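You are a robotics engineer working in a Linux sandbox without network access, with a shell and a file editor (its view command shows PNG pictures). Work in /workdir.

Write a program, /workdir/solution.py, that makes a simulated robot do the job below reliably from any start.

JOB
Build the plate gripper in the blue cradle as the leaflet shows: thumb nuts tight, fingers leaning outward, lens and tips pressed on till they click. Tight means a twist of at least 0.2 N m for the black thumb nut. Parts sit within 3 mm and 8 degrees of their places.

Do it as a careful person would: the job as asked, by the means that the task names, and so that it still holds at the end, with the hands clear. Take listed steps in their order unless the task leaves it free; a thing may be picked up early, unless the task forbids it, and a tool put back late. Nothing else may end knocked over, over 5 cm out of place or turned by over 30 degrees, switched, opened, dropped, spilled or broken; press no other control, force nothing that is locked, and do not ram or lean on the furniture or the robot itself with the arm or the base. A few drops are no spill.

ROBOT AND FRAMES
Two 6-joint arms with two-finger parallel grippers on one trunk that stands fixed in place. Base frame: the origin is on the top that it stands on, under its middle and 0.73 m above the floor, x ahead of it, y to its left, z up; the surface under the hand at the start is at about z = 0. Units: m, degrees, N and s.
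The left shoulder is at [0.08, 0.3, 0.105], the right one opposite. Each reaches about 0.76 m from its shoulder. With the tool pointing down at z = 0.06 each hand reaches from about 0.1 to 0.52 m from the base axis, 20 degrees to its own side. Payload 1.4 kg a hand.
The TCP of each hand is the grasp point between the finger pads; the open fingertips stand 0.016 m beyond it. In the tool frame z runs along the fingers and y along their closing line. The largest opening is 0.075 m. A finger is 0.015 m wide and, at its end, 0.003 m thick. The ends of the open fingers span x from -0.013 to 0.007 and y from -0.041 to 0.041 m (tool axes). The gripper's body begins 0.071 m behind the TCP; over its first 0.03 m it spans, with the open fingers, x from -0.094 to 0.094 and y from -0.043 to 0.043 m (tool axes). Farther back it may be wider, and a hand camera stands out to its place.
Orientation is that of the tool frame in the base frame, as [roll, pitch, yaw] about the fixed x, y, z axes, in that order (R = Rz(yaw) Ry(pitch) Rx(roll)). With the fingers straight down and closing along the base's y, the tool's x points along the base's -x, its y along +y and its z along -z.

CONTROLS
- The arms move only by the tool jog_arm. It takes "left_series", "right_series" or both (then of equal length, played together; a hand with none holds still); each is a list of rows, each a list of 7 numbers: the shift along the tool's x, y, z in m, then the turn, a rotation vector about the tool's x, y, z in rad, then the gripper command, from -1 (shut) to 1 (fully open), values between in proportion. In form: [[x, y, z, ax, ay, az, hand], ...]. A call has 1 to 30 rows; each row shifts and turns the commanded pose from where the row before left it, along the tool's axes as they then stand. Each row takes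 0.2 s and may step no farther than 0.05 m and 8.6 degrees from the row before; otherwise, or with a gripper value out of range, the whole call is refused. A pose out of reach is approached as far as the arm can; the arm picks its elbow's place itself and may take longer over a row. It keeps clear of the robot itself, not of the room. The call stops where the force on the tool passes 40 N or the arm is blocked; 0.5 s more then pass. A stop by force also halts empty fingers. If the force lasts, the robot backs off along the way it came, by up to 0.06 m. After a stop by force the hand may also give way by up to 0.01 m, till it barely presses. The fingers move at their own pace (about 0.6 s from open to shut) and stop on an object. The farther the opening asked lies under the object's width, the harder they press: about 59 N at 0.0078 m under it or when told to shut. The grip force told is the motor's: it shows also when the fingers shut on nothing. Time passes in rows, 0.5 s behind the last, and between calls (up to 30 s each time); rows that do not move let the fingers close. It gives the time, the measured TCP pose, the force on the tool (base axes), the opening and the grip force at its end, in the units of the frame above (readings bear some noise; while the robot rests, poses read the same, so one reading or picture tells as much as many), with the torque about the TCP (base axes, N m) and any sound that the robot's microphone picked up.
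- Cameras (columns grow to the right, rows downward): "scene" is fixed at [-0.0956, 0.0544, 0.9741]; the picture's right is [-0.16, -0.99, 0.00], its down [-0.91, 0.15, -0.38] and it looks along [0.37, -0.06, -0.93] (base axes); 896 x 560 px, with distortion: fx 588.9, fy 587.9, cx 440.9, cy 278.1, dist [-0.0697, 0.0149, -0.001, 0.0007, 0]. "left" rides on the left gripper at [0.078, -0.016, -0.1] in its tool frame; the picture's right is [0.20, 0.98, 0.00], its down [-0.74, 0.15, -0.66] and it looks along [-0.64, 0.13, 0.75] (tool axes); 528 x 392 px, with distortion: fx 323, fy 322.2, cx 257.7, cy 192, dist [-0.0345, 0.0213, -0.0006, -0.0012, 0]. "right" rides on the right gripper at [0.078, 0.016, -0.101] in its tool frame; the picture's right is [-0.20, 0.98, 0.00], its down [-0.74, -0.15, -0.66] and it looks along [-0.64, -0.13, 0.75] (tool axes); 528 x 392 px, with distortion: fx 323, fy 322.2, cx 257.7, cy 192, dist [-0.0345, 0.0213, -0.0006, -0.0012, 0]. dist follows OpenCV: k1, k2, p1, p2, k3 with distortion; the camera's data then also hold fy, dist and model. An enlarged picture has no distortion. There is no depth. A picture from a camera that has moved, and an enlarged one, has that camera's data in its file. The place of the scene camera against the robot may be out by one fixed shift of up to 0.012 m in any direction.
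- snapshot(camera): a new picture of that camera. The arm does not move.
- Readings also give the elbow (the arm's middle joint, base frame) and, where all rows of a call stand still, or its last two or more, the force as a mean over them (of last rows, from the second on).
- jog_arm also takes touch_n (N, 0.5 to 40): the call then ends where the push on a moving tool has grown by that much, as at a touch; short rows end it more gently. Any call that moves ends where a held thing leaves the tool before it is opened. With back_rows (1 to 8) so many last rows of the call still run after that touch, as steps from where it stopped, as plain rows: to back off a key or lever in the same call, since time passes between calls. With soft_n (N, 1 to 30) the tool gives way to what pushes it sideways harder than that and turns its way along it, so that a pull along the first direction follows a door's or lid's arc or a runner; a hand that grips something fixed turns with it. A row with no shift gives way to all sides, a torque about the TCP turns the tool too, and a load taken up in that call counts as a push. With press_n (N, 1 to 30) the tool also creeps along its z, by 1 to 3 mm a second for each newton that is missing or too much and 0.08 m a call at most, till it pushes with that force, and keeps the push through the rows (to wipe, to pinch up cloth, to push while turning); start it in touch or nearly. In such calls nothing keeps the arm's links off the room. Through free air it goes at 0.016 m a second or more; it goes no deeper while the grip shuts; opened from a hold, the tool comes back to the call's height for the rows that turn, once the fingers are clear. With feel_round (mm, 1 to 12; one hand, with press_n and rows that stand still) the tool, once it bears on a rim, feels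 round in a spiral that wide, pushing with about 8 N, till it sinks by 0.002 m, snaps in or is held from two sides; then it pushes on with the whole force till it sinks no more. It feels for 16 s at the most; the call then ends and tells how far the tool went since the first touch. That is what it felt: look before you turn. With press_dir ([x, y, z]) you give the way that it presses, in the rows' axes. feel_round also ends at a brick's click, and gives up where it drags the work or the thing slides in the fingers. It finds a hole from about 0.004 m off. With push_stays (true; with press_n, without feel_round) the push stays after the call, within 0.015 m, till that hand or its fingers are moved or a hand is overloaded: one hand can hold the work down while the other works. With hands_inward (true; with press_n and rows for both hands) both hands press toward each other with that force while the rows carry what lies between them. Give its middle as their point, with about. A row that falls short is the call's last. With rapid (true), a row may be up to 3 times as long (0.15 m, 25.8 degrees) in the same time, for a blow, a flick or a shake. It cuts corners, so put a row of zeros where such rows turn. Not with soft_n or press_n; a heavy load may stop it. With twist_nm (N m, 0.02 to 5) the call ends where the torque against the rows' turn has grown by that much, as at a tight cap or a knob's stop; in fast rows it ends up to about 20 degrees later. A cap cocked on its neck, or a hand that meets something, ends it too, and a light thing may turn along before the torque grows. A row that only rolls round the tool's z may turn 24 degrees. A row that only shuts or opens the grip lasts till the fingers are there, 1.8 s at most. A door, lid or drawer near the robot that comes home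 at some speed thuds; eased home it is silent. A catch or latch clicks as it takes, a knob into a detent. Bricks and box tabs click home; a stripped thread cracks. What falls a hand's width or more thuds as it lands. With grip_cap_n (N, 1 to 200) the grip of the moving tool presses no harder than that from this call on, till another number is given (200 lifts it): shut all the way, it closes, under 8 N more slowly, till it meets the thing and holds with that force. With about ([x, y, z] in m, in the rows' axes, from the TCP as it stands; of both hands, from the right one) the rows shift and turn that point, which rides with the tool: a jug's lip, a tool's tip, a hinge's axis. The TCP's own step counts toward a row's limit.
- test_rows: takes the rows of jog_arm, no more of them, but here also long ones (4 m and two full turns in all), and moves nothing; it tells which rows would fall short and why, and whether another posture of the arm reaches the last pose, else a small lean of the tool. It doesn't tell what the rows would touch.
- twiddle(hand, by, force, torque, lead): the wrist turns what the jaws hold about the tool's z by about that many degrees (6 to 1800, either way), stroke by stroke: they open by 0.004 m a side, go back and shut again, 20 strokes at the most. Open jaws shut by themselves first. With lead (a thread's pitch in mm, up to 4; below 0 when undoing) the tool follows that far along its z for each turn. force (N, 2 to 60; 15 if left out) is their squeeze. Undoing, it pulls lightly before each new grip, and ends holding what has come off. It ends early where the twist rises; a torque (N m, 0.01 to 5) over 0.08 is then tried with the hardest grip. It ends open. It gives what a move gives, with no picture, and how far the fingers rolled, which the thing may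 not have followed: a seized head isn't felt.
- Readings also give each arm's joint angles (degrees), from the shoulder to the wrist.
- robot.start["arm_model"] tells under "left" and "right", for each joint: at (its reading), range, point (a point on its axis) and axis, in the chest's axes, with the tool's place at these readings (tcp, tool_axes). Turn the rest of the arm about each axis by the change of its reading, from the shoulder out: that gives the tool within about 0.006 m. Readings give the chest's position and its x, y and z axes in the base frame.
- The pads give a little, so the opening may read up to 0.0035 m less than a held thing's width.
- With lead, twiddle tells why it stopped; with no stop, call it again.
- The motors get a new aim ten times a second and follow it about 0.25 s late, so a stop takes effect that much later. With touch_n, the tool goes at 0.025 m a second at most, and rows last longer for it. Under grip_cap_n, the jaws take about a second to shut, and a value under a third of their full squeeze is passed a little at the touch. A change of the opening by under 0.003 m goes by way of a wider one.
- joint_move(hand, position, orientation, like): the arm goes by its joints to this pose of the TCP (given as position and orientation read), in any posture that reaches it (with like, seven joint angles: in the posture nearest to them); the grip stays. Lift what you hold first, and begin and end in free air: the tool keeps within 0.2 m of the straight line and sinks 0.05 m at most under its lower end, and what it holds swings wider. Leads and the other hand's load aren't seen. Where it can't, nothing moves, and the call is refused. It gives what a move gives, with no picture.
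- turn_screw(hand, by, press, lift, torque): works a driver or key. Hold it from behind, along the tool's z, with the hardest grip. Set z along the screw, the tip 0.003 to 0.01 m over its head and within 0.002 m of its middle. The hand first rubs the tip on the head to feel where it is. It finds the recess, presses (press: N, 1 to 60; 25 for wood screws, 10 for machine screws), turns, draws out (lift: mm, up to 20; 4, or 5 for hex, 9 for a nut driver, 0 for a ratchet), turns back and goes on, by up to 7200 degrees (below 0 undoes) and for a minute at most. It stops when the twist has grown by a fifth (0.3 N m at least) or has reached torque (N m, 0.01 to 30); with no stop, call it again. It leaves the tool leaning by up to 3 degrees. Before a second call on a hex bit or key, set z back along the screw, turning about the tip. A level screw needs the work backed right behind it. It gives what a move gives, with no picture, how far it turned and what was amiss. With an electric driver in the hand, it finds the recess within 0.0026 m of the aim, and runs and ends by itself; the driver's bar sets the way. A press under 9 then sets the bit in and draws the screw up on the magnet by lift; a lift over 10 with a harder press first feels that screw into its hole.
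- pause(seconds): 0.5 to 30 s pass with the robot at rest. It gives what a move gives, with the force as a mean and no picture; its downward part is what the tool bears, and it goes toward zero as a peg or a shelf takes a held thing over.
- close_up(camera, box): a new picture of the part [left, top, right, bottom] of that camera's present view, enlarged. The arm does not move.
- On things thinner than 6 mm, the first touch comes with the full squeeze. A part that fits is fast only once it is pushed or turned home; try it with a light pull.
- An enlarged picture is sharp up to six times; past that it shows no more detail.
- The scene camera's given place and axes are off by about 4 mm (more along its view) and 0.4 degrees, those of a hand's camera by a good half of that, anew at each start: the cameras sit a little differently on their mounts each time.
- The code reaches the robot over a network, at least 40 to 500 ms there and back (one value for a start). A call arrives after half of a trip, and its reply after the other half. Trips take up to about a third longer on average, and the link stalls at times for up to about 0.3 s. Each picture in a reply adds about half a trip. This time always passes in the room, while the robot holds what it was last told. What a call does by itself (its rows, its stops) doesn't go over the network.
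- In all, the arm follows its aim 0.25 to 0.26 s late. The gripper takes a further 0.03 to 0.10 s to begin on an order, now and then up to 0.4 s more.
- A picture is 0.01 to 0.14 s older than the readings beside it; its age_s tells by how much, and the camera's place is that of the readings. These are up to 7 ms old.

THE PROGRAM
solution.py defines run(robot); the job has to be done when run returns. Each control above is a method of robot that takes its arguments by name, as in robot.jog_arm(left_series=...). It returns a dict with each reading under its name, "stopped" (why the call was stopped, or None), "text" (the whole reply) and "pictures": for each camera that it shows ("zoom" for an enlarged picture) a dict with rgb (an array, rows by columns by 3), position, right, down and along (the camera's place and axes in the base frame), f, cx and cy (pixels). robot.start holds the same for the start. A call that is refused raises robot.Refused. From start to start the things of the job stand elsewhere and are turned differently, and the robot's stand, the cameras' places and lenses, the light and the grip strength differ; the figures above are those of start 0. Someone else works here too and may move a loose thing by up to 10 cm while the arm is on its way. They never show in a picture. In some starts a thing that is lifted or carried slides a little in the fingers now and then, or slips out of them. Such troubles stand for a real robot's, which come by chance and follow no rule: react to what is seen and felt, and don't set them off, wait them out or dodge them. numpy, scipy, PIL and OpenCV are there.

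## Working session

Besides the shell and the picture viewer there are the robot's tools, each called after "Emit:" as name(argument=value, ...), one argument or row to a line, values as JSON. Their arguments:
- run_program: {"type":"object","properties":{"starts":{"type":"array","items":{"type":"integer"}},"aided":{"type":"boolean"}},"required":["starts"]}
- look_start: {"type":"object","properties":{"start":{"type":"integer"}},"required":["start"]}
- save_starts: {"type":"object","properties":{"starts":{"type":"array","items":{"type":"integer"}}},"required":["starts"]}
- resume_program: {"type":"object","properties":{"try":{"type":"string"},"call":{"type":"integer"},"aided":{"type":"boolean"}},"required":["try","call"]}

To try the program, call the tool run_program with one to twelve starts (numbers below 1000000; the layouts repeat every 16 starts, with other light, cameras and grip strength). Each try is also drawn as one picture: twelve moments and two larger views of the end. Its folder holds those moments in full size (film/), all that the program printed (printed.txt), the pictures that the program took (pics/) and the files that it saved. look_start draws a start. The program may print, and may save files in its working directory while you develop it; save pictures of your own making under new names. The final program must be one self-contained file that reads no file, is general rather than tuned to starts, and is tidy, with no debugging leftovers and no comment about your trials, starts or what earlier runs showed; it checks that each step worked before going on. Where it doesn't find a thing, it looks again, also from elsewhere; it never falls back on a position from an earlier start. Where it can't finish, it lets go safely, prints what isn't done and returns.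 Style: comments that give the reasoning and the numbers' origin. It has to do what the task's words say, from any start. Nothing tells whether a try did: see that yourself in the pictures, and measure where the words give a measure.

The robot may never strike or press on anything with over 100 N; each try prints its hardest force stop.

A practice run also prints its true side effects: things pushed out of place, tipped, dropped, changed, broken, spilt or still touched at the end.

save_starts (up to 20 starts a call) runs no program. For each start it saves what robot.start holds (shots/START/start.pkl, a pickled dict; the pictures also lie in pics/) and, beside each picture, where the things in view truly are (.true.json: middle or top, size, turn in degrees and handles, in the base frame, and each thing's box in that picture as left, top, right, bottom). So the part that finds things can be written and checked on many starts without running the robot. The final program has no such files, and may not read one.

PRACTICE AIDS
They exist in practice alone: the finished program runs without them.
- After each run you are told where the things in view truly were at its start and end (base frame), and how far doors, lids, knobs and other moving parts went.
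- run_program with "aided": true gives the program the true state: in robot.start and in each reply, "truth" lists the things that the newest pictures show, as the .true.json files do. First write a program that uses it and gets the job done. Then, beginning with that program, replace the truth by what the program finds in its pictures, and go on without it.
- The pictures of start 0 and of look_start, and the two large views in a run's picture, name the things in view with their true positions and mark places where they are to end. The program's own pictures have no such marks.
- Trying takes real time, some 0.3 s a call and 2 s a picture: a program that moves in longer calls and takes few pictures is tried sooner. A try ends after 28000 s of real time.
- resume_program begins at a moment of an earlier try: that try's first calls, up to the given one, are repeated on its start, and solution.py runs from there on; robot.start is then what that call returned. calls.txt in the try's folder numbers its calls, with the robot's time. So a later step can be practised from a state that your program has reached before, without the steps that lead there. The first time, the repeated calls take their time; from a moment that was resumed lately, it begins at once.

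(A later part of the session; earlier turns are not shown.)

```bash
cd /workdir; cat src/j_plan.py; cat src/g_kinds.py
```

```text
from i_survey import *  # build: skip


# ----------------------------------------------------------------------------
# Choosing a hand and a grasp that suit both where a part is and where it goes
# ----------------------------------------------------------------------------

HOVER = 8 * MM  # over the first touch, for the first look at a seat
LOOK_HEIGHT = .045  # from here the camera sees past the jaws to what they will take
TAKE_GAPS, LEAVE_GAPS = (7 * MM, 4.5 * MM, 2.5 * MM), (3.5 * MM, 2 * MM)  # between each open jaw and the part
NUT_OPENING = .042  # swinging back round a nut, the hand strays by up to 6 mm
DETOUR = 3.5  # the cost of putting a part down on the way; a good grasp costs under 1


def rise_over(kind, T, tools):
    """How far tools must rise for their fingertips to be 10 mm over a part."""
    return move(T, kind.shape.corners)[:, 2].max() + .01 - tools[..., 2, 3] - TIP_Z * tools[..., 2, 2]


def shakiness(q):
    """0 for a well bent elbow, 1 at 42 degrees: nearly straight, it and the shoulder set each other off."""
    return np.maximum(60 - q[..., 2] / DEG, 0) / 18


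class Plan:
    """target is the part's pose at its destination; opening and release are the widths at both ends."""

    def __init__(self, cost, arm, part, grasp, opening, target, release):
        self.cost, self.arm, self.part, self.grasp = cost, arm, part, grasp
        self.opening, self.target, self.release = opening, target, release

    @property
    def space(self):
        return (self.opening - self.grasp.width) / 2


class Planner(Surveyor):
    def __init__(self, robot):
        super().__init__(robot)
        self.failures = []  # (arm, pose of its tool) for each grasp that went wrong

    def ratings(self, arm, part, T, grasps, gaps, lift):
        """For each grasp of the part at the pose T: its cost (infinite if it cannot be done) and opening."""
        tools = T @ np.array([g.G for g in grasps])
        heights = np.r_[[0 * tools[:, 0, 0]], np.linspace(.004, lift + 0 * tools[:, 0, 0], 4)].T
        Q = arm.solve(shifted(tools[:, None], heights[..., None] * EZ), 4 * DEG)
        widths = np.array([g.width for g in grasps])
        costs, openings = np.full(len(grasps), np.inf), widths.copy()
        reachable = ~np.isnan(Q).any((1, 2))
        for width, space in itertools.product(set(widths), gaps):
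            i = np.flatnonzero(reachable & (widths == width) & (costs > .3))
            opening = min(width + 2 * space, FULL_OPENING)
            room = self.clearance(arm, Q[i, 1:], opening, skip=[part], floor=-1).reshape(-1, 4).min(1)
            own = self.clearance(arm, Q[i, 0], opening, skip=[part], also=[(part.kind.blocks, T)], floor=0)
            cost = (np.maximum(6 - room / MM, 0) / 3) ** 2 + (gaps[0] - space) / (4 * MM)
            better = (room > 1.2 * MM) & (own > .7 * MM) & (cost < costs[i])
            costs[i[better]], openings[i[better]] = cost[better], opening
        # A stretched arm is soft, and a joint near its end leaves no room for corrections.
        read = np.nan_to_num(Q) - arm.errors[0]
        spare = np.minimum(read - LIMITS[:, 0], LIMITS[:, 1] - read).min((1, 2)) / DEG
        radius = np.linalg.norm(tools[:, :2, 3] - arm.base[:2], axis=1)
        costs += (np.maximum(10 - spare, 0) / 8) ** 2 + (np.maximum(radius - .35, 0) / .2) ** 2 + shakiness(read[:, 0]) ** 2
        for failed in (U for a, U in self.failures if a is arm):  # like within about 20 mm or 25 degrees
            costs += 2.5 * np.exp(-np.sum(((tools - failed) * [1.6, 1.6, 1.6, 50]) ** 2, axis=(1, 2)))
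        return costs + (read[:, 0, 4] / (70 * DEG)) ** 2 + (read[:, 0, 5] / (250 * DEG)) ** 2, openings

    def takings(self, arm, part, T, grasps, gaps=TAKE_GAPS):
        """(cost, grasp, opening) for each grasp that takes the part from the pose T. The camera should see it."""
        tools = T @ np.array([g.G for g in grasps])
        costs, openings = self.ratings(arm, part, T, grasps, gaps, rise_over(part.kind, T, tools))
        for height in (0, LOOK_HEIGHT):
            eyes = (tools @ arm.mount)[:, :3, 3] + height * EZ
            costs += 3 * self.hidden(move(T, part.kind.shape.centre), eyes, [part])
        return [taking for taking in zip(costs, grasps, openings) if taking[0] < np.inf]

    def leavings(self, arm, part, T, grasps):
        """The best grasp of each family for leaving the part at T: family -> (cost, grasp, opening)."""
        gaps, lift = (LEAVE_GAPS, part.kind.clear + HOVER) if T[2, 3] else (TAKE_GAPS, 0)
        costs, openings = self.ratings(arm, part, T, grasps, gaps, max(lift, .02))
        return {grasps[i].family: (costs[i] + grasps[i].cost, grasps[i], openings[i])
                for i in np.argsort(-costs) if costs[i] < np.inf}

    def turning(self, nut):
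        """The hand and the grasp for screwing a nut. Strokes of half a turn need thirteen headings in a row."""
        options = []
        for arm, tilt in itertools.product(self.arms, TILTS):
            grasps = [g for g in nut.kind.grasps if g.tilt == tilt]
            costs, _ = self.ratings(arm, nut, nut.resting, grasps, [(NUT_OPENING - grasps[0].width) / 2], .03)
            i = costs.argmin()
            free = np.roll(costs < np.inf, -i)
            run = np.argmin(np.r_[free, False]) + np.argmin(np.r_[free[::-1], False])
            if run > 2:
                options.append((costs[i] + grasps[i].cost + (max(13 - run, 0) / 4) ** 2, arm, grasps[i]))
        if not options:
            raise Trouble("neither hand can turn the thumb nut")
        return min(options, key=lambda option: option[0])[1:]

    def cheapest(self, part, T, takings, leavings):
        """The best plan that joins one arm's taking of the part to its leaving it at T."""
        best = Plan(np.inf, *[None] * 6)
        for arm in takings:
            for cost, grasp, opening in takings[arm]:
                more, last, release = leavings[arm].get(grasp.family, (np.inf, None, None))
                if .6 * cost + more < best.cost:
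                    best = Plan(.6 * cost + more, arm, part, grasp, opening, T @ last.G @ inv(grasp.G), release)
        return best

    def plan(self, part, seat):
        """The best way to the seat, or else to a free spot from which there is a good one: (plan, is direct)."""
        if part.side:
            return self.righting(part), False
        kind = part.kind
        at_seat = {arm: self.leavings(arm, part, seat, [g for g in kind.grasps if g.fits]) for arm in self.arms}
        for grasps in (kind.grasps, kind.grasps + kind.stretches):
            takings = {arm: ways for arm in self.arms if (ways := self.takings(arm, part, part.resting, grasps))}
            if any(cost < DETOUR for ways in takings.values() for cost, _, _ in ways):
                break
        families = {grasp.family for ways in takings.values() for _, grasp, _ in ways}
        grasps = [g for g in grasps if g.family in families]
        direct = self.cheapest(part, seat, takings, at_seat)
        best = (direct.cost, direct, True)
        enough = DETOUR + 1 + min([way[0] for ways in at_seat.values() for way in ways.values()], default=np.inf)
        tilt = min((g.tilt for g in grasps), default=0) * DEG
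        for i, T in enumerate(self.spots(part, tilt) if takings and direct.cost > enough else []):
            first = self.cheapest(part, T, takings, {arm: self.leavings(arm, part, T, grasps) for arm in takings})
            if first.cost < np.inf:
                again = {arm: self.takings(arm, part, T, kind.grasps) for arm in self.arms}
                second = self.cheapest(part, seat, again, at_seat)
                best = min(best, (DETOUR + .3 * first.cost + second.cost, first, False), key=lambda b: b[0])
            if best[0] < enough + i / 4:  # the longer the search, the less choosy
                break
        return best[1:] if best[0] < np.inf else (self.raking(part), False)

    def raking(self, part):
        """The best plan for drawing a part toward an arm: by 10 cm if there is room, and by 3 at least."""
        plans = []
        for arm in self.arms if part.kind.rakes else []:
            steps = np.outer(np.arange(11) * .01, unit((arm.base - part.T[:3, 3]) * [1, 1, 0]))
            for cost, grasp, _ in self.takings(arm, part, part.resting, part.kind.rakes, [0]):
                Q = arm.solve(shifted(part.resting @ grasp.G, steps))
                free = self.clearance(arm, Q, 0, (part.kind, inv(grasp.G)), [part], floor=-1) > .002
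                last = np.argmin(np.r_[free[1:], False])
                if last >= 3:
                    plans.append(Plan(cost - last / 4, arm, part, grasp, 0.0, shifted(part.T, steps[last]), 0.0))
        if not plans:
            raise NoWay("neither hand can bring the %s to its place" % part.kind.title)
        return min(plans, key=lambda plan: plan.cost)

    def berth(self, arm, part, H, opening, spots, lie=np.eye(3)):
        """The best pose on the table for a part that is held at H in the tool: (cost, pose).

        Where the hand cannot turn it far enough, it leaves it leaning about the closing line. A
        lying part is best left with its top toward the arm: from there it is stood up most easily.
        """
        places = (np.reshape(spots, (-1, 1, 4, 4)) @ flat(0, 0, np.arange(0, 360, 30) * DEG)).reshape(-1, 4, 4)
        best, limit = (np.inf, None), ROCKS.get(part.kind.name, 15)
        for lean in sorted(range(-limit, limit + 1, 5), key=abs):
            if (lean / limit) ** 2 > best[0] - .5:
                break
            targets = places @ part.kind.grounded(lie @ rot(lean * DEG * H[1, :3]))
            Q = arm.solve(shifted(targets, np.array([0, .03])[:, None, None] * EZ) @ inv(H), 6 * DEG)
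            costs = (lean / limit) ** 2 + np.abs(Q[0] - arm.q).sum(1) / 20 + np.abs(Q[1, :, 4]) + shakiness(Q[0])
            costs += (1 - lie[2, 2]) * (1 + (unit(places[:, :3, 3] - arm.base) * targets[:, :3, 2]).sum(1))
            i = np.argsort(costs)[:60]
            room = np.minimum(self.clearance(arm, Q[0, i], opening, skip=[part]),
                              self.clearance(arm, Q[1, i], opening, (part.kind, H), [part]) - .02)
            costs = np.where(room > .5 * MM, costs[i] + np.maximum(1 - room / (3 * MM), 0), np.inf)
            best = min([best, *zip(costs, targets[i])], key=lambda b: b[0])
        return best

    def righting(self, part):
        """The best plan for standing a toppled part up, or else for laying it down more handily."""
        ways = [(cost + grasp.cost / 4, arm, grasp, opening) for arm in self.arms
                for cost, grasp, opening in self.takings(arm, part, part.resting, part.side.grasps)]
        near, far = (list(self.spots(part, tilt))[::4] for tilt in (0, 50 * DEG))
        best = Plan(np.inf, *[None] * 6)
        for lie, spots in (np.eye(3), near + far), (part.side.pose[:3, :3], far):
            for cost, arm, grasp, opening in sorted(ways, key=lambda way: way[0]):
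                if cost < best.cost - 1 and lie[2] @ grasp.G[:3, 2] < -.1:  # the tool must come from above
                    more, target = self.berth(arm, part, inv(grasp.G), opening, spots, lie)
                    if cost + 2 * more < best.cost:
                        best = Plan(cost + 2 * more, arm, part, grasp, opening, target, opening)
            if best.arm:
                return best
        raise NoWay("neither hand can take the toppled %s" % part.kind.title)

    def stranded(self, part):
        """Would the gripper, built up to this part, leave no fair way to take it? If so, returns a seat for it."""
        parts, self.parts = self.parts, []
        for kind in list(KINDS.values())[:list(KINDS).index(part.kind.name) + 1]:
            belows = [self.cradle] if kind.below == "cradle" else [p.T for p in self.parts if p.kind.name == kind.below]
            self.parts += [Part(kind, T @ offset) for T in belows for offset in kind.seats]
        fair = any(cost < 1.5 * DETOUR for grasps in (kind.grasps, kind.stretches) for arm in self.arms
                   for cost, _, _ in self.takings(arm, part, part.resting, grasps))
        seat, self.parts = self.parts[-1].T, parts
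        return None if fair else seat

    def spots(self, part, tilt):
        """Poses on bare table, with 25 mm round the part; first those that suit a tool with that tilt."""
        spots, radius = GRID[::8, ::8].reshape(-1, 3), max(.28, .5 * tilt)  # a level tool needs a stretched arm
        radii = np.sort([np.linalg.norm(spots - arm.base, axis=1) for arm in self.arms], 0)
        order = np.abs(radii[0] - radius) + .6 * np.maximum(radii[1] - radius - .14, 0)
        order += .15 * np.linalg.norm(spots - part.T[:3, 3], axis=1)
        order += 2 * np.maximum(.2 - np.linalg.norm(spots - POLE[0, :3], axis=1), 0)
        turns = itertools.cycle(np.arange(0, 360, 15)[np.arange(24) * 7 % 24] * DEG)
        poses = (flat(*spots[i, :2], next(turns)) for i in np.argsort(order)[:150] for _ in range(2))
        free = (T for T in poses if self.on_table(move(T, 1.4 * part.kind.shape.corners)).all()
                and self.is_free(part.kind, T, [part], .025))
        return itertools.islice(free, 40)

from f_table import *  # build: skip


# ----------------------------------------------------------------------------
# What the leaflet says about each kind of part, and how to hold it
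# ----------------------------------------------------------------------------

DOWN = np.diag([-1.0, 1.0, -1.0])
TIP_Z = 14.5 * MM  # the fingertips meet the table with the TCP this high
ALONG, ACROSS, ANY, FINE = (0, 180), (90, 270), range(0, 360, 15), range(0, 360, 6)
TILTS = (-12, 0, 8, 16, 24, 32, 40, 48)
# Close by the arm's base the tool leans outward, to keep the camera off the shoulder. Far out a part is taken
# by its top, with the tool nearly level. Farther still the camera would meet the table, and low parts are raked in.
OUTWARD, STEEP = (-20, -26, -32), (48, 52, 56, 60, 64)
RAKE_HOVER = 3 * MM
TOPS = {"motor": (0, 26, 28, ALONG), "housing": (0, 16, 52, ALONG), "disc": (0, 9, 28, ACROSS), "slider": (9, 24, 12, ALONG),
        "cover": (0, 13, 22, FINE), "nut": (0, 9, 25, FINE), "lens": (0, 5.5, 22, FINE), "finger": (14, 54.5, 7.9, FINE),
        "tip": (0, 10.5, 17, FINE)}
# How the parts that can topple then lie: toward which of their sides they have fallen and by how many degrees, till
# their outline met the table; and where they can be held (x, z, width).
TOPPLED = {"motor": [(0, 90, 0, 24, 28), (90, 90, 0, 24, 44)], "nut": [(0, 51, 0, 10, 25), (0, 90, 0, 11, 25)],
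           "finger": [(0, 79, 7.5, 33, 13.9), (90, 98, 14, 59, 7.9), (180, 115.5, 12, 45, 13.9), (270, 98, 14, 59, 7.9)],
           "lens": [(0, 90, 0, 9, 22)], "tip": [(0, 90, 0, 11, 17)]}
ROCKS = {"motor": 20, "nut": 25, "lens": 30, "tip": 25}  # from such a lean it rocks upright: 0.6 of its tipping angle
WEIGHTS = {"motor": 1.6, "housing": 3.5, "cover": 1.4}  # N, by the wrist's reading; the rest weigh too little to matter

# The root of the area that a part covers in a picture, in mm at its distance: least and most.
PATCHES = {"motor": (25, 90), "housing": (35, 220), "disc": (12, 45), "slider": (14, 70), "cover": (35, 220),
           "nut": (12, 40), "lens": (9, 35), "finger": (12, 75), "tip": (8, 30)}


class Grasp:
    """A pose of the tool in a part's frame. Grasps of one family differ only by the part's symmetry."""

    def __init__(self, G, width, cost, family, fits=False):
        self.G, self.width, self.cost, self.family, self.fits = G, width, cost, family, fits
        self.tilt = family[0]


class Side:
    """A way for a toppled part to lie: its pose, and how it can then be taken."""

    def __init__(self, kind, azimuth, fall, x, z, width):
        self.pose = kind.grounded(spin(1, fall * DEG) @ spin(2, -azimuth * DEG))
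        hold = move(self.pose, np.array([x, 0, z]) * MM)
        grips = [(0, max(hold[2] / MM - 5.5, 1.5), width, ALONG, 0, False)]  # the pads' middle is 5.5 mm over their ends
        self.grasps = [Grasp(inv(self.pose) @ flat(*hold[:2], 0) @ g.G, g.width, g.cost, g.family)
                       for g in kind.grasps_of(grips, range(-36, 53, 4))]


class Kind:
    """grips: (x of the middle, height of the fingertips, width, headings, cost, fit for mounting), in mm.

    A heading is the direction from the hand's camera to the fingers; they close
    across it and may tilt about their closing line. seats: (x, z, yaw) in the
    frame of the part below. entry and clear: how far over its seat the part's
    close fit begins, and where it is clear of all that is below; rest: where
    a thread or a catch stops it.
    """

    def __init__(self, name, title, colour, period, grips, below, seats, entry, clear=0, rest=0):
        self.name, self.title, self.colour, self.shape = name, title, colour, SHAPES[name]
        self.period, self.below, self.entry, self.clear = period, below, entry * MM, max(entry, clear) * MM
        self.seats = [flat(x * MM, 0, yaw * DEG, z * MM) for x, z, yaw in seats]
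        self.blocks = blocks_of(CLOSER_BLOCKS.get(name, self.shape.lofts))
        self.rest, self.weight, self.patch = rest * MM, WEIGHTS.get(name, 0.0), PATCHES[name]
        self.height = self.shape.corners[:, 2].max()
        self.ends = np.outer(BOTH, EX) * self.shape.corners[:, 0].max() * (.8 if period else 0)
        self.swing = min(MM / max(self.ends[0, 0], 1e-9), 5 * DEG)  # the yaw that moves its ends by 1 mm
        self.grasps = self.grasps_of(grips, TILTS)
        self.stretches = self.grasps_of(grips, OUTWARD + STEEP[1:]) + self.grasps_of([(*TOPS[name], 1, False)], STEEP)
        self.rakes = [self.rake(*angles) for angles in itertools.product(FINE, (58, 62, 66, 70), (-90, 90)) if self.height < .035]
        self.sides = [Side(self, *side) for side in TOPPLED.get(name, ())]

    def grasps_of(self, grips, tilts):
        grasps = []
        for (x, z, width, headings, cost, fits), tilt in itertools.product(grips, tilts):
            s, c = np.sin(tilt * DEG), np.cos(tilt * DEG)
            pad = np.array([(5 * s - 1) * MM, 0, TIP_Z - 4 * MM])  # on the part's axis
            low = (TIP_Z - pad[2]) * c + max((6.7 * MM - pad[0]) * s, (-6 * MM - pad[0]) * s)  # down to the lowest corner
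            for heading in headings:
                R = spin(2, heading * DEG) @ spin(1, -tilt * DEG) @ DOWN
                G = pose(R, np.array([x * MM, 0, z * MM + low]) - R @ pad)
                family = (tilt, x, z, width, heading % self.period if self.period else 0)
                grasps.append(Grasp(G, width * MM, cost + ((tilt - 6) / 22) ** 2, family, fits))
        return grasps

    def rake(self, heading, tilt, roll):
        """The shut jaws on their side, with the lower one's flank just over the far edge of the part's top.

        Pressed there, a part slides rather than tips. The jaw's end stands 10 mm beyond that edge.
        """
        R = spin(2, heading * DEG) @ spin(1, -tilt * DEG) @ DOWN @ spin(2, roll * DEG)
        top = self.shape.corners[self.shape.corners[:, 2] > self.height - .5 * MM]
        flank = np.array([-5, -4.8 * np.sign(R[2, 1]), 4.5]) * MM
        return Grasp(pose(R, top[np.argmax(top @ R[:, 2])] + RAKE_HOVER * EZ - R @ flank), 0, 0, (tilt, roll))

    def grounded(self, R):
        """The pose in which it touches the table when turned by R."""
        return pose(R, -(self.shape.corners @ R[2]).min() * EZ)

    def twin(self, T, like):
        """Of the poses that the part's symmetry makes alike, the one nearest to like."""
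        turn = yaw_of(inv(T) @ like)
        period = self.period * DEG
        return T @ flat(0, 0, np.round(turn / period) * period if period else turn)


def blocks_of(lofts):
    """A box or an upright cylinder round each solid loft: middle, half sizes and corner radius."""
    blocks = []
    for sections, sign, _ in lofts:
        points = np.concatenate(sections) * MM
        half = np.ptp(points, axis=0) / 2
        if sign > 0:
            blocks.append([*(points.min(0) + half), *half, half[0] if len(sections[0]) in (16, 32) else 0])
    return np.array(blocks)


CLOSER_BLOCKS = {  # for the hollow part and the slanting one
    "housing": [box(0, 180, 52, 0, 8)] + [box(0, 132, 8.2, 8, 17, y=21.9 * s) for s in BOTH]
    + [box(0, 132, 4.1, 17, 24.4, y=24 * s) for s in BOTH] + [box(78 * s, 24, 52, 8, 24.4) for s in BOTH]
    + [peg(78 * s, 5.6, 24.4, 40.2) for s in BOTH],
    "finger": [box(0, 24, 24, 0, 17), box(2, 20, 13.9, 17, 25), box(6, 20.6, 13.9, 25, 33), box(9.6, 20.8, 13.9, 33, 45),
               box(12.3, 15.4, 13.9, 45, 52.6), peg(14, 7.9, 52.6, 63.9)]}

KINDS = {kind.name: kind for kind in (  # in the leaflet's order
    Kind("motor", "drive motor", "plain", 180,
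         [(0, 19, 28, ALONG, 0, True), (0, 19, 44, ACROSS, .2, True)], "cradle", [(0, 8, 0)], 14),
    Kind("housing", "housing", "plain", 180,
         [(x, 8, 52, ALONG, abs(x) / 20, x == 0) for x in (0, 30, -30)], "cradle", [(0, 42, 0)], 7.2, 16.2),
    Kind("disc", "crank disc", "gold", 180, [(0, 1.8, 32, ANY, 0, True)], "motor", [(0, 42, 0)], 8.2),
    Kind("slider", "jaw slider", "red", 360,
         [(9, 9.5, 16, ALONG, 0, True), (9, 9.5, 14, ACROSS, .1, True)],
         "housing", [(23.5, 17, 0), (-23.5, 17, 180)], 7.4),
    Kind("cover", "cover", "plain", 180, [(0, 8.5, 22, ANY, 0, True)], "housing", [(0, 24.4, 0)], 15.8, 26.6),
    Kind("nut", "thumb nut", "black", 0, [(0, 5, 25, ANY, 0, True)], "housing", [(78, 30.4, 0), (-78, 30.4, 0)], 9.8, rest=6.6),
    Kind("lens", "lamp lens", "green", 0, [(0, 2.5, 22, ANY, 0, True)], "cover", [(0, 20, 0)], 7.2, rest=3.5),
    Kind("finger", "finger", "plain", 360,
         [(0, 5, 24, ALONG, 0, True), (7, 25, 13.9, ALONG, .8, True), (14, 54.5, 7.9, ANY, 2, False)],
         "slider", [(9, 22, 0)], 12),
    Kind("tip", "finger tip", "orange", 0, [(0, 2.5, 17, ANY, 0, True)], "finger", [(14, 52.6, 0)], 11.3, rest=4),
)}
CRADLE_BLOCKS = blocks_of(CRADLE.lofts[:7])
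NEEDED = {"motor": 1, "housing": 1, "disc": 1, "slider": 2, "cover": 1, "nut": 2, "lens": 1, "finger": 2, "tip": 2}
```

```bash
cd /workdir; cat src/e_arm.py; cat src/d_parts.py; cat dev/stub.sh; cat dev/hook.py; cat dev/ev.py
```

```text
from d_parts import *  # build: skip


class Trouble(Exception):
    """A step did not work; the text says what was seen or felt."""


class NoWay(Trouble):
    """A move was not made, or not to its end, for want of reach or room."""


# ----------------------------------------------------------------------------
# One arm. Its readings are off by a fixed angle in each joint, by some play and
# by some sag, all of which calibrate() finds. Its joints stay behind their
# command by their friction, so each command is set ahead by a lag that is
# learnt on the way.
# ----------------------------------------------------------------------------

STIFFNESS = np.array([80, 80, 80, 10, 10, 10.])  # N m / rad: torque read against lag, pressing on the table
SCATTER = np.array([.22, .15, .2, .12, .12, .12]) * DEG  # of where a joint stops: its friction varies along its way
FULL_OPENING = .075
ROW_SHIFT, ROW_TURN = .04, 7.5 * DEG  # safely under the limits of a row
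PICTURE = np.array([528, 392])
SHIFT_ONLY = np.diag([1., 1, 1, 0, 0, 0])


class Arm:
    # Rows: joint offsets, play, sag for each metre of lever, twist of the camera's mount, shift of the base.
    PRIOR = np.outer([0, 1, 0, 0, 0], np.array([.17, .05, .05, .08, .15, .1]) * DEG)
    SPREAD = np.array([np.array([1.5, 1, 1, 4, 1.5, 1.5]) * DEG, np.full(6, .06 * DEG),
                       np.array([.01, 1, 1, 2, 2, .01]) * DEG, [.5 * MM] * 3 + [.25 * DEG] * 3, np.full(6, .03)])

    def __init__(self, robot, hand):
        self.robot, self.hand, self.told_base, self.reply = robot, hand, BASES[hand], robot.start
        self.side = 1 if hand == "left" else -1
        self.lens = robot.start["pictures"][hand]
        self.told_mount = inv(read_pose(robot.start, hand)) @ camera_pose(self.lens)
        self.mount, self.errors = self.told_mount, self.PRIOR.copy()
        self.command = self.home = self.read = inverse(self.told_base, read_pose(robot.start, hand))
        self.aim, self.synced, self.clicked = FULL_OPENING, False, False
        # How far each joint stays behind its command, going up and going down: on average, and where it last stopped.
        self.lags = np.outer(BOTH, [.45, .8, .9, .65, .7, .55]) * DEG
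        self.last_way, self.last_lag = np.zeros(6), np.zeros(6)
        self.weight, self.burden = 0.0, np.zeros(3)  # of what it holds, and where that lies in the tool frame

    # -- where it is ---------------------------------------------------------

    @property
    def base(self):
        return self.told_base + self.errors[4, :3]

    @property
    def width(self):
        return self.reply[self.hand + "_grip_width"]

    @property
    def force(self):
        return np.array(self.reply.get(self.hand + "_mean force", self.reply[self.hand + "_wrist_force"]))

    def levers(self, q):
        """How far the hand sinks for each radian of each joint."""
        T, points, axes = chain(self.base, q)
        middle = points[..., 5:, :] + .06 * T[..., None, :3, 2]
        return -np.cross(axes, middle - points)[..., 2]

    def terms(self, read, command):
        """What the first three rows of the errors are multiplied with."""
        return np.array([np.ones(6), -np.tanh((command - read) / (.3 * DEG)), self.levers(read)])

    def true(self, read, command):
        return read + (self.errors[:3] * self.terms(read, command)).sum(0)

    def as_read(self, q):
        return q - self.errors[0] - self.errors[2] * self.levers(q)

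    @property
    def q(self):
        return self.true(self.read, self.command)

    @property
    def tool(self):
        return forward(self.base, self.q)

    @property
    def camera_in_tool(self):
        return nudge(self.mount, np.zeros(3), self.errors[3])

    def solve(self, T, margin=3 * DEG):
        """Joint angles for tool poses; NaN where a joint would come within the margin of its end."""
        q = inverse(self.base, T)
        read = q - self.errors[0]
        ok = ((read > LIMITS[:, 0] + margin) & (read < LIMITS[:, 1] - margin)).all(-1)
        ok &= q[..., 1] > -35 * DEG  # farther back, the elbow leaves the room that the cameras have seen
        return np.where(ok[..., None], q, np.nan)

    # -- moving --------------------------------------------------------------

    def take(self, reply, swung=True):
        """Note a reply. Unless it was swung, the first joint's motor only wanders in its play, and the arm stays."""
        before, self.reply, self.read = self.read, reply, inverse(self.told_base, read_pose(reply, self.hand))
        if not swung and abs(self.read[0] - before[0]) < .3 * DEG:
            self.read[0] = before[0]
        self.clicked |= any(word in str(reply.get("heard")) for word in ("snap", "click"))

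    def sync(self):
        """Rows only add to the commanded pose; a move by the joints sets it to a known one."""
        T = forward(self.told_base, self.read)
        angles = Rotation.from_matrix(T[:3, :3]).as_euler("xyz", degrees=True)
        self.command, self.synced = self.read, True
        try:
            self.take(self.robot.joint_move(hand=self.hand, position=T[:3, 3].tolist(), orientation=angles.tolist()))
        except self.robot.Refused:
            self.synced = False

    def send(self, commands, **options):
        """Play joint commands as rows. Returns the trouble that cut the call short, if one did."""
        path = [self.command]
        for q in np.reshape(commands, (-1, 6)).clip(LIMITS[:, 0] + .4 * DEG, LIMITS[:, 1] - .4 * DEG):
            d = gap(forward(self.base, path[-1]), forward(self.base, q))
            size = max(np.linalg.norm(d[:3]) / ROW_SHIFT, np.linalg.norm(d[3:]) / ROW_TURN,
                       np.abs(q - path[-1]).max() / (1.2 * ROW_TURN))
            path += list(np.linspace(path[-1], q, int(size) + 2)[1:])
        T = forward(self.base, path)
        grip = float(np.clip(2 * self.aim / FULL_OPENING - 1, -1, 1))
        rows = [np.r_[d[:3, 3], rotvec(d[:3, :3])].round(8).tolist() + [grip] for d in inv(T[:-1]) @ T[1:]]
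        for i in range(0, len(rows), 30):
            reply = self.robot.jog_arm(**{self.hand + "_series": rows[i:i + 30]}, **options)
            self.take(reply, np.ptp(path, axis=0)[0] > .05 * DEG or abs(self.width - reply[self.hand + "_grip_width"]) > MM)
            self.command = path[min(i + 30, len(rows))]
            hook.moved(self, path[i:i + 31])  # build: skip
            if self.reply["stopped"] or any("out of reach" in key for key in self.reply):
                self.command, self.synced = self.read, False
                return Trouble(self.reply["stopped"]) if self.reply["stopped"] else NoWay("the arm fell short")
        return None

    def pushing(self, q, force, point):
        """How far the commands must lead the joints for a force (base axes) at a point of the tool."""
        return force @ jacobian(self.base, q, move(forward(self.base, q), point))[:3] / STIFFNESS

    def holding(self, q):
        """The command that would hold a posture if there were no friction."""
        return self.as_read(q) + self.pushing(q, self.weight * EZ, self.burden)

    def lag(self, way):
        """The lag for joints that go up (1) or down (-1); for those at rest (0), the middle of their friction."""
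        return self.lags.mean(0) + way * (self.lags[0] - self.lags[1]) / 2

    def play(self, commands, way, rest, **options):
        """Send commands. With a rest, wait for the slow wrist, then ease off so that no joint creeps on."""
        before = self.q
        stopped = self.send(commands + (commands[-1:] * 2 + [rest] if rest is not None else commands[-1:]), **options)
        if stopped:
            raise stopped
        if rest is None:
            self.last_way = np.zeros(6)
            return
        lag, moved = commands[-1] - self.holding(self.q), np.abs(self.q - before) > .12 * DEG
        most = way * self.lag(way) + 1.3 * DEG  # beyond that, something other than friction holds the joint
        self.last_lag = np.where(way != 0, way * np.minimum(way * lag + ~moved * .1 * DEG, most), self.last_lag)
        self.last_way = np.where(way != 0, way, self.last_way)
        self.lags += .2 * (lag - self.lags) * (np.array(BOTH)[:, None] == way) * (moved & (way * lag < most))

    def follow(self, path, forces=None, point=np.zeros(3), ease=True, **options):
        """Go through true joint angles, one a row, pushing with the forces (base axes) at a point of the tool."""
        last, way, commands = self.q, np.zeros(6), []
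        for i, q in enumerate(path):
            moved = np.abs(q - last) > .1 * DEG
            way, last = np.where(moved, np.sign(q - last), way), np.where(moved, q, last)
            commands.append(self.holding(q) + self.lag(way) + (0 if forces is None else self.pushing(q, forces[i], point)))
        self.play(commands, way, self.holding(path[-1]) + self.lag(0) if ease else None, **options)

    def shove(self, step):
        """Turn some joints by small angles; the others keep their command and stay put."""
        way, goal = np.sign(step), self.holding(self.q + step)
        lag = np.where(way == self.last_way, self.last_lag, self.lag(way))
        self.play([np.where(way, goal + lag, self.command)], way, np.where(way, goal + self.lag(0), self.command))

    def line(self, T, step=8 * MM):
        """Postures on the straight way to a pose, one a row."""
        start = self.tool
        d = gap(start, T)
        rows = int(max(np.linalg.norm(d[:3]) / step, np.linalg.norm(d[3:]) / (4 * DEG))) + 1
        Q = self.solve(np.array([blend(start, T, (i + 1) / rows) for i in range(rows)]), .5 * DEG)
        if np.isnan(Q).any():
            raise NoWay("the %s hand cannot reach that far" % self.hand)
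        return list(Q)

    def miss(self, T, point, tolerance):
        """The way to the pose T at a point of the tool, and the joints' effect, both in units of the tolerance.

        The tolerance is level and in height (mm), and of tilt and yaw (degrees). All but the height count as
        they will be when the shoulder has put the height right.
        """
        tool, scale = self.tool, np.array(tolerance)[[0, 0, 1, 2, 2, 3]] * np.repeat([MM, DEG], 3)
        way = np.r_[move(T, point) - move(tool, point), gap(tool, T)[3:]]
        J, rest = jacobian(self.base, self.q, move(tool, point)), np.eye(6)
        rest[:, 2] -= J[:, 1] / J[2, 1] - np.eye(6)[2]
        return rest @ way / scale, rest @ J / scale[:, None]

    def within(self, T, point, tolerance):
        way = self.miss(T, point, tolerance)[0]
        return max(np.hypot(*way[:2]), abs(way[2]), np.hypot(*way[3:5]), abs(way[5])) < 1

    def settle(self, T, point, tolerance, tries, easing=0.0):
        """Bring the tool to the pose T. Every joint that moves adds its scatter, so few are moved.

        The tolerance grows by the share easing with each try.
        """
        if np.linalg.norm(gap(self.tool, T)[:3]) > 7 * MM:
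            self.follow(self.line(T, 5 * MM))
        for i in range(tries):
            if self.within(T, point, np.multiply(tolerance, 1 + i * easing)):
                break
            way, J = self.miss(T, point, tolerance)
            if max(abs(way[2]), np.hypot(*way[3:5]), abs(way[5])) > 1:  # these first; the wrist trims the rest later
                way[:2], J[:2] = way[:2] / 3, J[:2] / 3
            options = []
            for chosen in itertools.product((0, 1), repeat=6):
                A = J * chosen
                step = np.linalg.solve(A.T @ A + np.eye(6) / (2 * DEG) ** 2, A.T @ way)
                options.append((np.sum((way - A @ step) ** 2) + np.sum((A * SCATTER) ** 2), step))
            step = min(options, key=lambda option: option[0])[1]
            log("    trim", way, step / DEG)  # build: skip
            if not step.any():
                break
            self.shove(step)

    def shut(self):
        self.aim = 0.0
        self.send([self.command])

    def release(self, aim):
        """Open, and stop pushing and carrying, so that the hand stays where it is."""
        self.aim, self.weight = aim, 0.0
        self.send([self.holding(self.q) + self.lag(0)] * 2)

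    # -- looking -------------------------------------------------------------

    def look(self, points=None, least=88):
        """The hand camera's view, enlarged round the points if there are any."""
        box = np.r_[0, 0, PICTURE]
        if points is not None:
            X = move(inv(self.tool @ self.camera_in_tool), points)
            u = X[:, :2] / np.maximum(X[:, 2:], .01) * self.lens["f"] + [self.lens["cx"], self.lens["cy"]]
            u = u.clip(0, PICTURE)
            size = PICTURE * np.clip(((np.ptp(u, axis=0) + 24) / PICTURE).max(), least / PICTURE[0], 1)
            corner = ((u.min(0) + u.max(0) - size) / 2).clip(0, PICTURE - size)
            box = np.r_[corner, corner + size]
        picture = self.robot.close_up(camera=self.hand, box=[int(round(b)) for b in box])["pictures"]["zoom"]
        return HandView(self, picture)


class HandView(View):
    """A hand camera's view, with the readings that it was taken at."""

    def __init__(self, arm, picture):
        super().__init__(picture, np.eye(4))
        self.arm, self.command, self.jaws = arm, arm.command, jaws(round(arm.width, 4), rails=True)
        self.read = np.r_[arm.read[0], inverse(arm.told_base, camera_pose(picture) @ inv(arm.told_mount))[1:]]
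        self.renew()

    def renew(self):
        self.tool = forward(self.arm.base, self.arm.true(self.read, self.command))
        self.place(self.tool @ self.arm.camera_in_tool, [(self.jaws, self.tool)])
        return self


class Sighting:
    """The cradle's pose as a hand camera saw it."""

    def __init__(self, view, T, information):
        self.arm, self.read, self.terms = view.arm, view.read, view.arm.terms(view.read, view.command)
        self.seen = view.to_camera @ T
        J = jacobian(self.arm.base, view.read, T[:3, 3])
        noise = np.linalg.inv(information + loose(50, 50, 20, 20)) + np.linalg.inv(loose(.15, .2, .1, .05))
        self.weight = np.linalg.inv(noise + J @ J.T * (.05 * DEG) ** 2)


def calibrate(arms, sightings, cradle):
    """Fit the arms' errors and the cradle's pose: it is fixed, and flat on the table."""
    n = Arm.PRIOR.size
    prior = np.r_[np.ones(3), np.tile(Arm.SPREAD.ravel(), len(arms)) ** -2]
    for turn in range(5):
        H = np.diag(prior)
        g = prior * np.concatenate([np.zeros(3)] + [(arm.errors - Arm.PRIOR).ravel() for arm in arms])
        for i, arm in enumerate(arms):  # at the start the fingertips lie within some 3 mm of their reading
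            q, J = arm.true(arm.home, arm.home), np.zeros((3, len(prior)))
            p = forward(arm.base, q)[:3, 3]
            columns = [jacobian(arm.base, q, p) * t for t in arm.terms(arm.home, arm.home)]
            J[:, 3 + n * i:3 + n * (i + 1)] = np.hstack(columns + [0 * SHIFT_ONLY, SHIFT_ONLY])[:3]
            H += J.T @ J / .003 ** 2
            g += J.T @ (p - forward(arm.told_base, arm.home)[:3, 3]) / .003 ** 2
        for s in sightings:
            q = s.read + (s.arm.errors[:3] * s.terms).sum(0)
            tool = forward(s.arm.base, q)
            T = tool @ s.arm.camera_in_tool @ s.seen
            Jq, R = jacobian(s.arm.base, q, T[:3, 3]), tool[:3, :3]
            Jm = np.block([[R, np.cross(R.T, T[:3, 3] - tool[:3, 3]).T], [0 * R, R]])
            J, first = np.zeros((6, len(prior))), 3 + n * arms.index(s.arm)
            J[[0, 1, 5], [0, 1, 2]] = -1
            J[:, first:first + n] = np.hstack([Jq * t for t in s.terms] + [Jm, SHIFT_ONLY])
            r = gap(cradle, T)
            W = s.weight / (1 + (turn > 1) * r @ s.weight @ r / 20)  # a bad fit counts for little
            H += J.T @ W @ J
            g += J.T @ W @ r
        x = -np.linalg.solve(H, g)
        cradle = flat(*(cradle[:2, 3] + x[:2]), yaw_of(cradle) + x[2])
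        for arm, dx in zip(arms, x[3:].reshape(len(arms), *Arm.PRIOR.shape)):
            arm.errors = arm.errors + dx
    return cradle
from c_vision import *  # build: skip


# ----------------------------------------------------------------------------
# The things of the job, measured in close-ups (mm; origin in the middle of the
# underside, x along the long side). Undersides are drawn 0.4 mm high, since
# their rounded edge shows there.
# ----------------------------------------------------------------------------

FOOT = .4
BOTH = (1, -1)

CRADLE = Shape(
    [box(0, 200, 70, FOOT, 8, 5, rho=.6), box(0, 60, 44, 8, 22, 1.5, rho=.5), slot(0, 44.8, 28.8, 8.5, 22, 1.4)]
    + [box(67 * s, 25.9, 39.8, 8, 42.1, rho=.6) for s in BOTH] + [peg(60 * s, 5.9, 42.1, 49.2, 1.1) for s in BOTH]
    + [peg(91 * s, 8.6, 8, 9.5, y=25 * t) for s in BOTH for t in BOTH], 2.5)

SHAPES = {
    "motor": Shape(
        [box(0, 44, 28, z0, z1, rho=.8) for z0, z1 in ((FOOT, 6.1), (6.1, 27.3), (27.3, 34))]
        + [peg(0, 15.9, 34, 39.4, 1.2), box(0, 9, 5, 39.4, 50.2, chamfer=1.05)], 1.2),
    "housing": Shape(
        [box(0, 180, 52, FOOT, 24.4, 4, rho=.6), slot(0, 132, 43.8, 17, 24.4), slot(0, 132, 35.6, 7.9, 17),
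         bore(0, 16.9, FOOT, 7.9, 1)] + [peg(78 * s, 5.6, 24.4, 40.2, 1) for s in BOTH]
        + [bore(60 * s, 6.9, FOOT, 7.9, 1) for s in BOTH], 2.5),
    "disc": Shape(
        [peg(0, 32, FOOT, 8, rho=.4), slot(0, 9.7, 5.7, FOOT, 8, .8)]
        + [peg(11.5 * s, 5, 8, 15.2, 1) for s in BOTH], .8),
    "slider": Shape(
        [box(0, 42, 42.6, FOOT, 7, 2, rho=.5), slot(-12, 6, 24, FOOT, 7, .95),
         box(9, 14, 16, 7, 22, chamfer=.8), box(9, 8, 12, 22, 34, chamfer=1.2)], 1),
    "cover": Shape(
        [box(0, 180, 52, FOOT, 6, 4, rho=.6), peg(0, 22, 6, 19.8), peg(0, 14, 19.8, 27.1, 1)]
        + [slot(29 * s, 24.9, 17.4, FOOT, 6, 1) for s in BOTH] + [bore(78 * s, 6.7, FOOT, 6, 1) for s in BOTH], 2),
    "nut": Shape([peg(0, 14.5, FOOT, 4), peg(0, 25, 4.2, 16, rho=.3), bore(0, 6.8, FOOT, 16, .8)], .8),
    "lens": Shape([lathe([(22, FOOT), (22, 11.2), (21, 13), (18.4, 14.7), (13, 16.3), (5, 17)])], .8),
    "finger": Shape(
        [box(0, 24, 24, FOOT, 13, 2, rho=.4), box(0, 24, 24, 13, 17, 2, rho=.7),
         ([rect(0, 0, 15.7, 13.9, 17), rect(11.33, 0, 17.34, 13.9, 40.6), rect(14, 0, 12, 13.9, 52.6)], 1, .8),
         peg(14, 7.9, 52.6, 63.9, 1.2)], 1),
    "tip": Shape([peg(0, 17, FOOT, 12.5), lathe([(17, 12.5), (17, 15), (12, 17.6)])], .8),
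}

# One jaw in the tool frame: z, then the span along x, then inner and outer face beyond half the opening.
JAW = [(-68, -94, 7, 3.6, 31), (-54.8, -66, 7, 3, 25), (-14.1, -29.9, 6.8, 1.1, 7.8), (12.7, -6, 6.7, -.15, 3)]


@functools.lru_cache(64)
def jaws(width, rails=False):
    """The gripper at an opening; the rails are what else of it the hand's camera sees."""
    lofts = [([rect((x0 + x1) / 2, s * (width / MM + y0 + y1) / 2, x1 - x0, y1 - y0, z)
               for z, x0, x1, y0, y1 in JAW[0 if rails else 1:]], 1, 0) for s in BOTH]
    return Shape(lofts + [box(-42, 104, 150, -100, -61)] * rails, 50 if rails else 1)
#!/bin/bash
# stub.sh RESUME_PKL|None "stop kinds"
R=$1; [ "$R" != None ] && R="'$(ls /workdir/runs/$1)'"
cat > /workdir/solution.py <<F
import sys; sys.path[:0]=['/workdir/src','/workdir/dev']
from l_build import *
import hook,time,traceback
RESUME=$R
hook.STOP='$2'.split()
def run(robot):
    r=hook.Proxy(robot); t0=time.time(); c0=time.process_time()
    try:
        if RESUME: job=hook.load(RESUME)
        else:
            job=Builder(r); job.survey(); hook.save(job,'survey')
        job.build(); job.withdraw(); print('undone',[k.name for k in job.undone()])
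    except (Exception,SystemExit): log(traceback.format_exc()); print(traceback.format_exc()[-150:])
    import resource; print("MB",resource.getrusage(0).ru_maxrss>>10,"calls",r.n,'sim',r.t,'real',round(time.time()-t0),'cpu',round(time.process_time()-c0))
F
cd /workdir; python -c "import solution"; grep RESUME= solution.py
"""development only: logs calls, saves and loads states"""
import pickle,time,os,json,sys,copy,io
import numpy as np, cv2
STOP=(); PROXY=None; SHOW=True; SAVE=True; DUMP=True
np.set_printoptions(precision=2,suppress=True,linewidth=200)
KEYS={'pictures','left_mean force','right_mean force',"left joints allow a turn about the tool's z of","right joints allow a turn about the tool's z of"}
class Proxy:
    def __init__(s,robot):
        global PROXY; PROXY=s
        s._r=robot; s.start=robot.start; s.Refused=robot.Refused; s.n=0; s.t=0; s.k0=False
    def __getattr__(s,k):
        if k.startswith('_'): raise AttributeError(k)
        f=getattr(s._r,k)
        def g(**a):
            r=f(**a); s.n+=1; s.t=r.get('time_s',s.t)
            if k!='close_up':
                with open('replies.txt','a') as o: o.write(json.dumps([s.n,k,{x:y for x,y in r.items() if x not in('pictures','text','truth')}],default=str)+'\n')
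            new=[x for x in r if x not in KEYS and k!='close_up']; KEYS.update(new)
            if s.k0 and new: log('NEWKEYS',{x:str(r[x])[:150] for x in new})
            s.k0|=k!='close_up'
            if r.get('heard'): log('HEARD',r['heard'])
            if r.get('stopped'): log('STOPPED',r['stopped'][:110])
            return r
        return g
def six(x): return np.r_[x[:3]*1e3,np.degrees(x[3:])]
def log(*a):
    t=' '.join('%.2f'%x if isinstance(x,(float,np.floating)) else str(x) for x in a)
    if PROXY is None: print(t); return
    with open('log.txt','a') as o: o.write('%d %.0f %s\n'%(PROXY.n,PROXY.t,t))
def show(view,things,tag):
    if not SHOW: return
    from c_vision import Edges
    im=cv2.resize((255*(view.rgb/255.)**.7).astype(np.uint8),None,fx=1.5,fy=1.5,interpolation=cv2.INTER_CUBIC)
    for i,th in enumerate(things):
        for p in (Edges(view,*th,[t for t in things if t is not th]).u+.5)*1.5-.5: cv2.circle(im,(int(round(p[0]*8)),int(round(p[1]*8))),6,[(0,255,0),(255,0,255),(0,255,255)][min(i,2)],-1,cv2.LINE_AA,3)
    if PROXY and DUMP:
        from g_kinds import KINDS
        from d_parts import CRADLE
        names={id(k.shape):k.name for k in KINDS.values()}; names[id(CRADLE)]='cradle'
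        os.makedirs('vw',exist_ok=True)
        pickle.dump(dict(png=cv2.imencode('.png',view.rgb)[1],f=view.f,c=view.c,camera=view.camera,tool=view.tool,width=view.arm.width,things=[(names.get(id(s)),T) for s,T in things]),open('vw/%03d_%s.pkl'%(PROXY.n,tag),'wb'))
    d='ov' if PROXY else '/workdir/pics/ov'; os.makedirs(d,exist_ok=True); cv2.imwrite('%s/%03d_%s.jpg'%(d,PROXY.n if PROXY else len(os.listdir(d)),tag),im[...,::-1])
class P(pickle.Pickler):
    def persistent_id(s,o):
        n=type(o).__name__
        if n=='Kind': return 'K'+o.name
        if n=='Proxy': return 'P'
        if PROXY and o is PROXY.Refused: return 'R'
    def reducer_override(s,o):
        if type(o).__name__=='HandView': return (remake,(),{k:v for k,v in o.__dict__.items() if k not in('cache','F')},None,None,setview)
        return NotImplemented
def remake():
    from e_arm import HandView
    return HandView.__new__(HandView)
def setview(v,d):
    from c_vision import OPPONENT
    v.__dict__.update(d); v.cache={}
class U(pickle.Unpickler):
    def persistent_load(s,k):
        from g_kinds import KINDS
        return PROXY if k=='P' else (PROXY.Refused if PROXY else KeyError) if k=='R' else KINDS[k[1:]]
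def save(job,name):
    if not SAVE or PROXY is None: return
    with open('s%03d_%s.pkl'%(PROXY.n,name),'wb') as f: P(f).dump(job)
def load(path):
    job=U(open(path,'rb')).load()
    for a in job.arms:
        if not hasattr(a,'lags'): a.lags=np.radians(np.outer([1,-1],[.45,.8,.9,.65,.7,.55])); a.last_way=np.zeros(6); a.last_lag=np.zeros(6)
        a.__dict__.setdefault('clicked',False)
        if not hasattr(a,'weight'): a.weight=0.; a.burden=np.zeros(3)
        if 'read' not in a.__dict__:
            from a_kin import inverse,read_pose; a.read=inverse(a.told_base,read_pose(a.reply,a.hand))
    for k,v in dict(load=None,leads=[],visited=[],failures=[],trying=None,handy=[]).items(): job.__dict__.setdefault(k,v)
    if isinstance(job.leads,list): job.leads={}
    if 'bare' not in job.__dict__:
        from f_table import ground_map; job.bare=ground_map(job.views,'table')
    if PROXY: job.refused=PROXY.Refused
    for p in job.parts: p.__dict__.setdefault('slack',False)
    if PROXY: PROXY.n=int(os.path.basename(path)[1:4])
    return job
def moved(arm,path):
    if PROXY is None: return
    with open('moves.pkl','ab') as f: pickle.dump(dict(n=PROXY.n,t=PROXY.t,h=arm.hand,path=np.array(path),read=arm.read,q=arm.q,force=arm.force,torque=arm.reply[arm.hand+'_ft_torque'],stopped=arm.reply['stopped'],width=arm.width),f)
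def moves(path):
    out=[]
    with open(path,'rb') as f:
        while True:
            try: out.append(pickle.load(f))
            except EOFError: return out
import sys,re,glob
for f in sorted(glob.glob('/workdir/runs/%s*/log.txt'%sys.argv[1]),key=lambda f:int(re.search(r'start(\d+)',f).group(1))):
    print('==',f.split('/')[3]); kind=''; last=None
    for l in open(f):
        l=l.strip(); w=l.split()
        if len(w)<3: continue
        if w[2]=='plan':
            kind=w[3]
            if 'False' in l or float(w[-3])>1.5: print(l[:100])
        elif w[2]=='load':
            v=[float(x) for x in re.search(r'\[(.*?)\]',l).group(1).split()]
            if max(map(abs,v[:3]))>1.5 or max(map(abs,v[3:]))>2: print(kind,l)
        elif w[2]=='locate':
            v=[float(x) for x in re.search(r'\[(.*?)\]',l).group(1).split()]
            if max(map(abs,v[:2]))>12 or float(w[-1])<.42: print(l)
        elif re.search(r'TROUB|STOPPED|HEARD|gone|hunt|recover|Error|RIM|NEWK|found',l) and 'torque grew' not in l and 'HEARD snap' not in l and w[2:]!=last: print(l[:130])
        last=w[2:]
```

```bash
cd /workdir; grep -v trim runs/045_start42/log.txt | awk '$1>=360 && $1<=420' | cut -c1-170 | head -60; ls runs/045_start42/*.pkl; ls runs/045_start42/ov | awk -F_ '$1>=360 && $1<=410' | tr '\n' ' '
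```

```text
360 858    twist 0.47 100.60
360 858   stroke 189.09 73.22 0.47 24.10
365 863   inspect assembly [-0.16  0.57 -0.35  0.28  0.9  -0.56] 0.53
365 863   inspect [ 0.32 -0.23 -0.17 -0.09  0.07  0.69] 0.54 [ 0.21 -0.53 -0.39 -0.68  0.72  0.46] 0.57
365 863 plan nut right (24, 0, 5, 25, 0) True 1.20 39.00 32.00
369 875 locate nut [-1.19 -0.9   1.21  0.38 -0.52 -0.  ] 0.50
373 883 at grasp [-0.38 -0.31 -0.06  0.03 -0.02  0.03] [ 0.7 -0.5  0.8]
374 884 gripped 24.00 25.00 59.80
375 884 in hand [ 1.62  2.3  -0.71  0.78 -0.33  0.14] 0.58
379 892 load [ 0.01  0.   -0.04  0.13  0.25  0.02] 0.65 0.58
379 892   assembly [-0.98 -0.99 -1.39 -0.14  0.17 -0.65] 0.54
379 892   below [-0.24 -0.06 -0.02 -0.08  0.7  -0.1 ] 0.76
379 892   off [0.14 0.61 5.62 0.11 0.9  0.21]
381 896 load [ 0.    0.    0.01  0.07 -0.04  0.01] 0.62 0.58
381 896   assembly [-0.86 -1.08 -1.31 -0.12  0.21 -0.63] 0.57
381 896   below [ 0.03 -0.04  0.01 -0.02  0.11  0.09] 0.56
381 896   off [-0.7   0.03  0.43 -0.    0.96  0.11]
383 898 load [ 0.01  0.01 -0.01 -0.03  0.01  0.03] 0.63 0.58
383 898   assembly [-0.93 -1.05 -1.26 -0.1   0.25 -0.64] 0.57
383 898   below [ 0.07 -0.07  0.02 -0.2   0.18  0.07] 0.56
383 898   off [-0.06  0.27 -0.25 -0.03  0.96  0.18]
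384 901   dipped [-0.21  0.38  7.38 -0.16  1.41  0.21] [0.3 0.4 1.7] False
385 907   pressed [-0.97  2.57 -0.43  0.81 -0.19 -0.86] [0.9 2.  4.3] False
386 908   coned [-1.36  3.27  7.37  0.95 -0.07 -0.76] [-0.4 -0.6  2.3] False
387 912   stroke 108.09 77.86 0.07 24.00
389 916 turning right (8, 0, 5, 25, 0)
391 923 locate nut [ 2.62 -1.83 -0.01 -0.08  0.1  -0.  ] 0.12
394 926   inspect assembly [-0.35 -0.95 -0.95 -0.19  0.08 -0.47] 0.43
394 926   inspect [-0.26 -0.45 -0.02  0.04 -0.04  0.14] 0.05 [ 0.07 -0.15 10.48  0.19  1.09  0.35] 0.10
397 933   inspect assembly [ 0.04 -1.28 -0.78 -0.15 -0.04 -0.42] 0.27
397 933   inspect [-0.09  0.26 -0.01 -0.02 -0.01 -0.08] 0.03 [ 0.17  0.2   9.99 -0.44  0.1   0.42] 0.07
397 933 TROUBLE the thumb nut does not sit in its place
397 933 hunt ['nut'] [ 0.3 -0.2  0. ]
400 938 hunt ['nut'] [ 0.21 -0.14  0.  ]
403 946 hunt ['nut'] [ 0.37 -0.26  0.  ]
406 955 hunt ['nut'] [ 0.36 -0.12  0.  ]
409 963 hunt ['nut'] [ 0.31 -0.31  0.01]
412 971 hunt ['nut'] [ 0.12 -0.16  0.  ]
415 981 hunt ['nut'] [ 0.36 -0.03  0.  ]
418 993 hunt ['nut'] [0.19 0.14 0.  ]
runs/045_start42/moves.pkl
runs/045_start42/s063_survey.pkl
runs/045_start42/s088_aligned.pkl
runs/045_start42/s096_motor.pkl
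runs/045_start42/s121_aligned.pkl
runs/045_start42/s130_housing.pkl
runs/045_start42/s155_aligned.pkl
runs/045_start42/s163_disc.pkl
runs/045_start42/s180_aligned.pkl
runs/045_start42/s189_slider.pkl
runs/045_start42/s210_aligned.pkl
runs/045_start42/s219_slider.pkl
runs/045_start42/s235_aligned.pkl
runs/045_start42/s244_cover.pkl
runs/045_start42/s263_aligned.pkl
runs/045_start42/s365_tight.pkl
runs/045_start42/s383_aligned.pkl
runs/045_start42/s397_recovered.pkl
runs/045_start42/s397_trouble.pkl
runs/045_start42/s421_recovered.pkl
runs/045_start42/s421_trouble.pkl
runs/045_start42/s458_recovered.pkl
runs/045_start42/s458_trouble.pkl
runs/045_start42/s490_recovered.pkl
runs/045_start42/s490_trouble.pkl
runs/045_start42/s524_recovered.pkl
runs/045_start42/s524_trouble.pkl
runs/045_start42/s552_recovered.pkl
runs/045_start42/s552_trouble.pkl
runs/045_start42/s582_recovered.pkl
runs/045_start42/s582_trouble.pkl
runs/045_start42/s615_recovered.pkl
runs/045_start42/s615_trouble.pkl
runs/045_start42/s646_recovered.pkl
runs/045_start42/s646_trouble.pkl
runs/045_start42/s673_recovered.pkl
runs/045_start42/s673_trouble.pkl
365_inspect.jpg 369_locate.jpg 375_hand.jpg 379_align.jpg 381_align.jpg 383_align.jpg 391_locate.jpg 394_inspect.jpg 397_inspect.jpg 399_lookat.jpg 400_lookclose.jpg 402_lookat.jpg 403_lookclose.jpg 405_lookat.jpg 406_lookclose.jpg 408_lookat.jpg 409_lookclose.jpg 
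```

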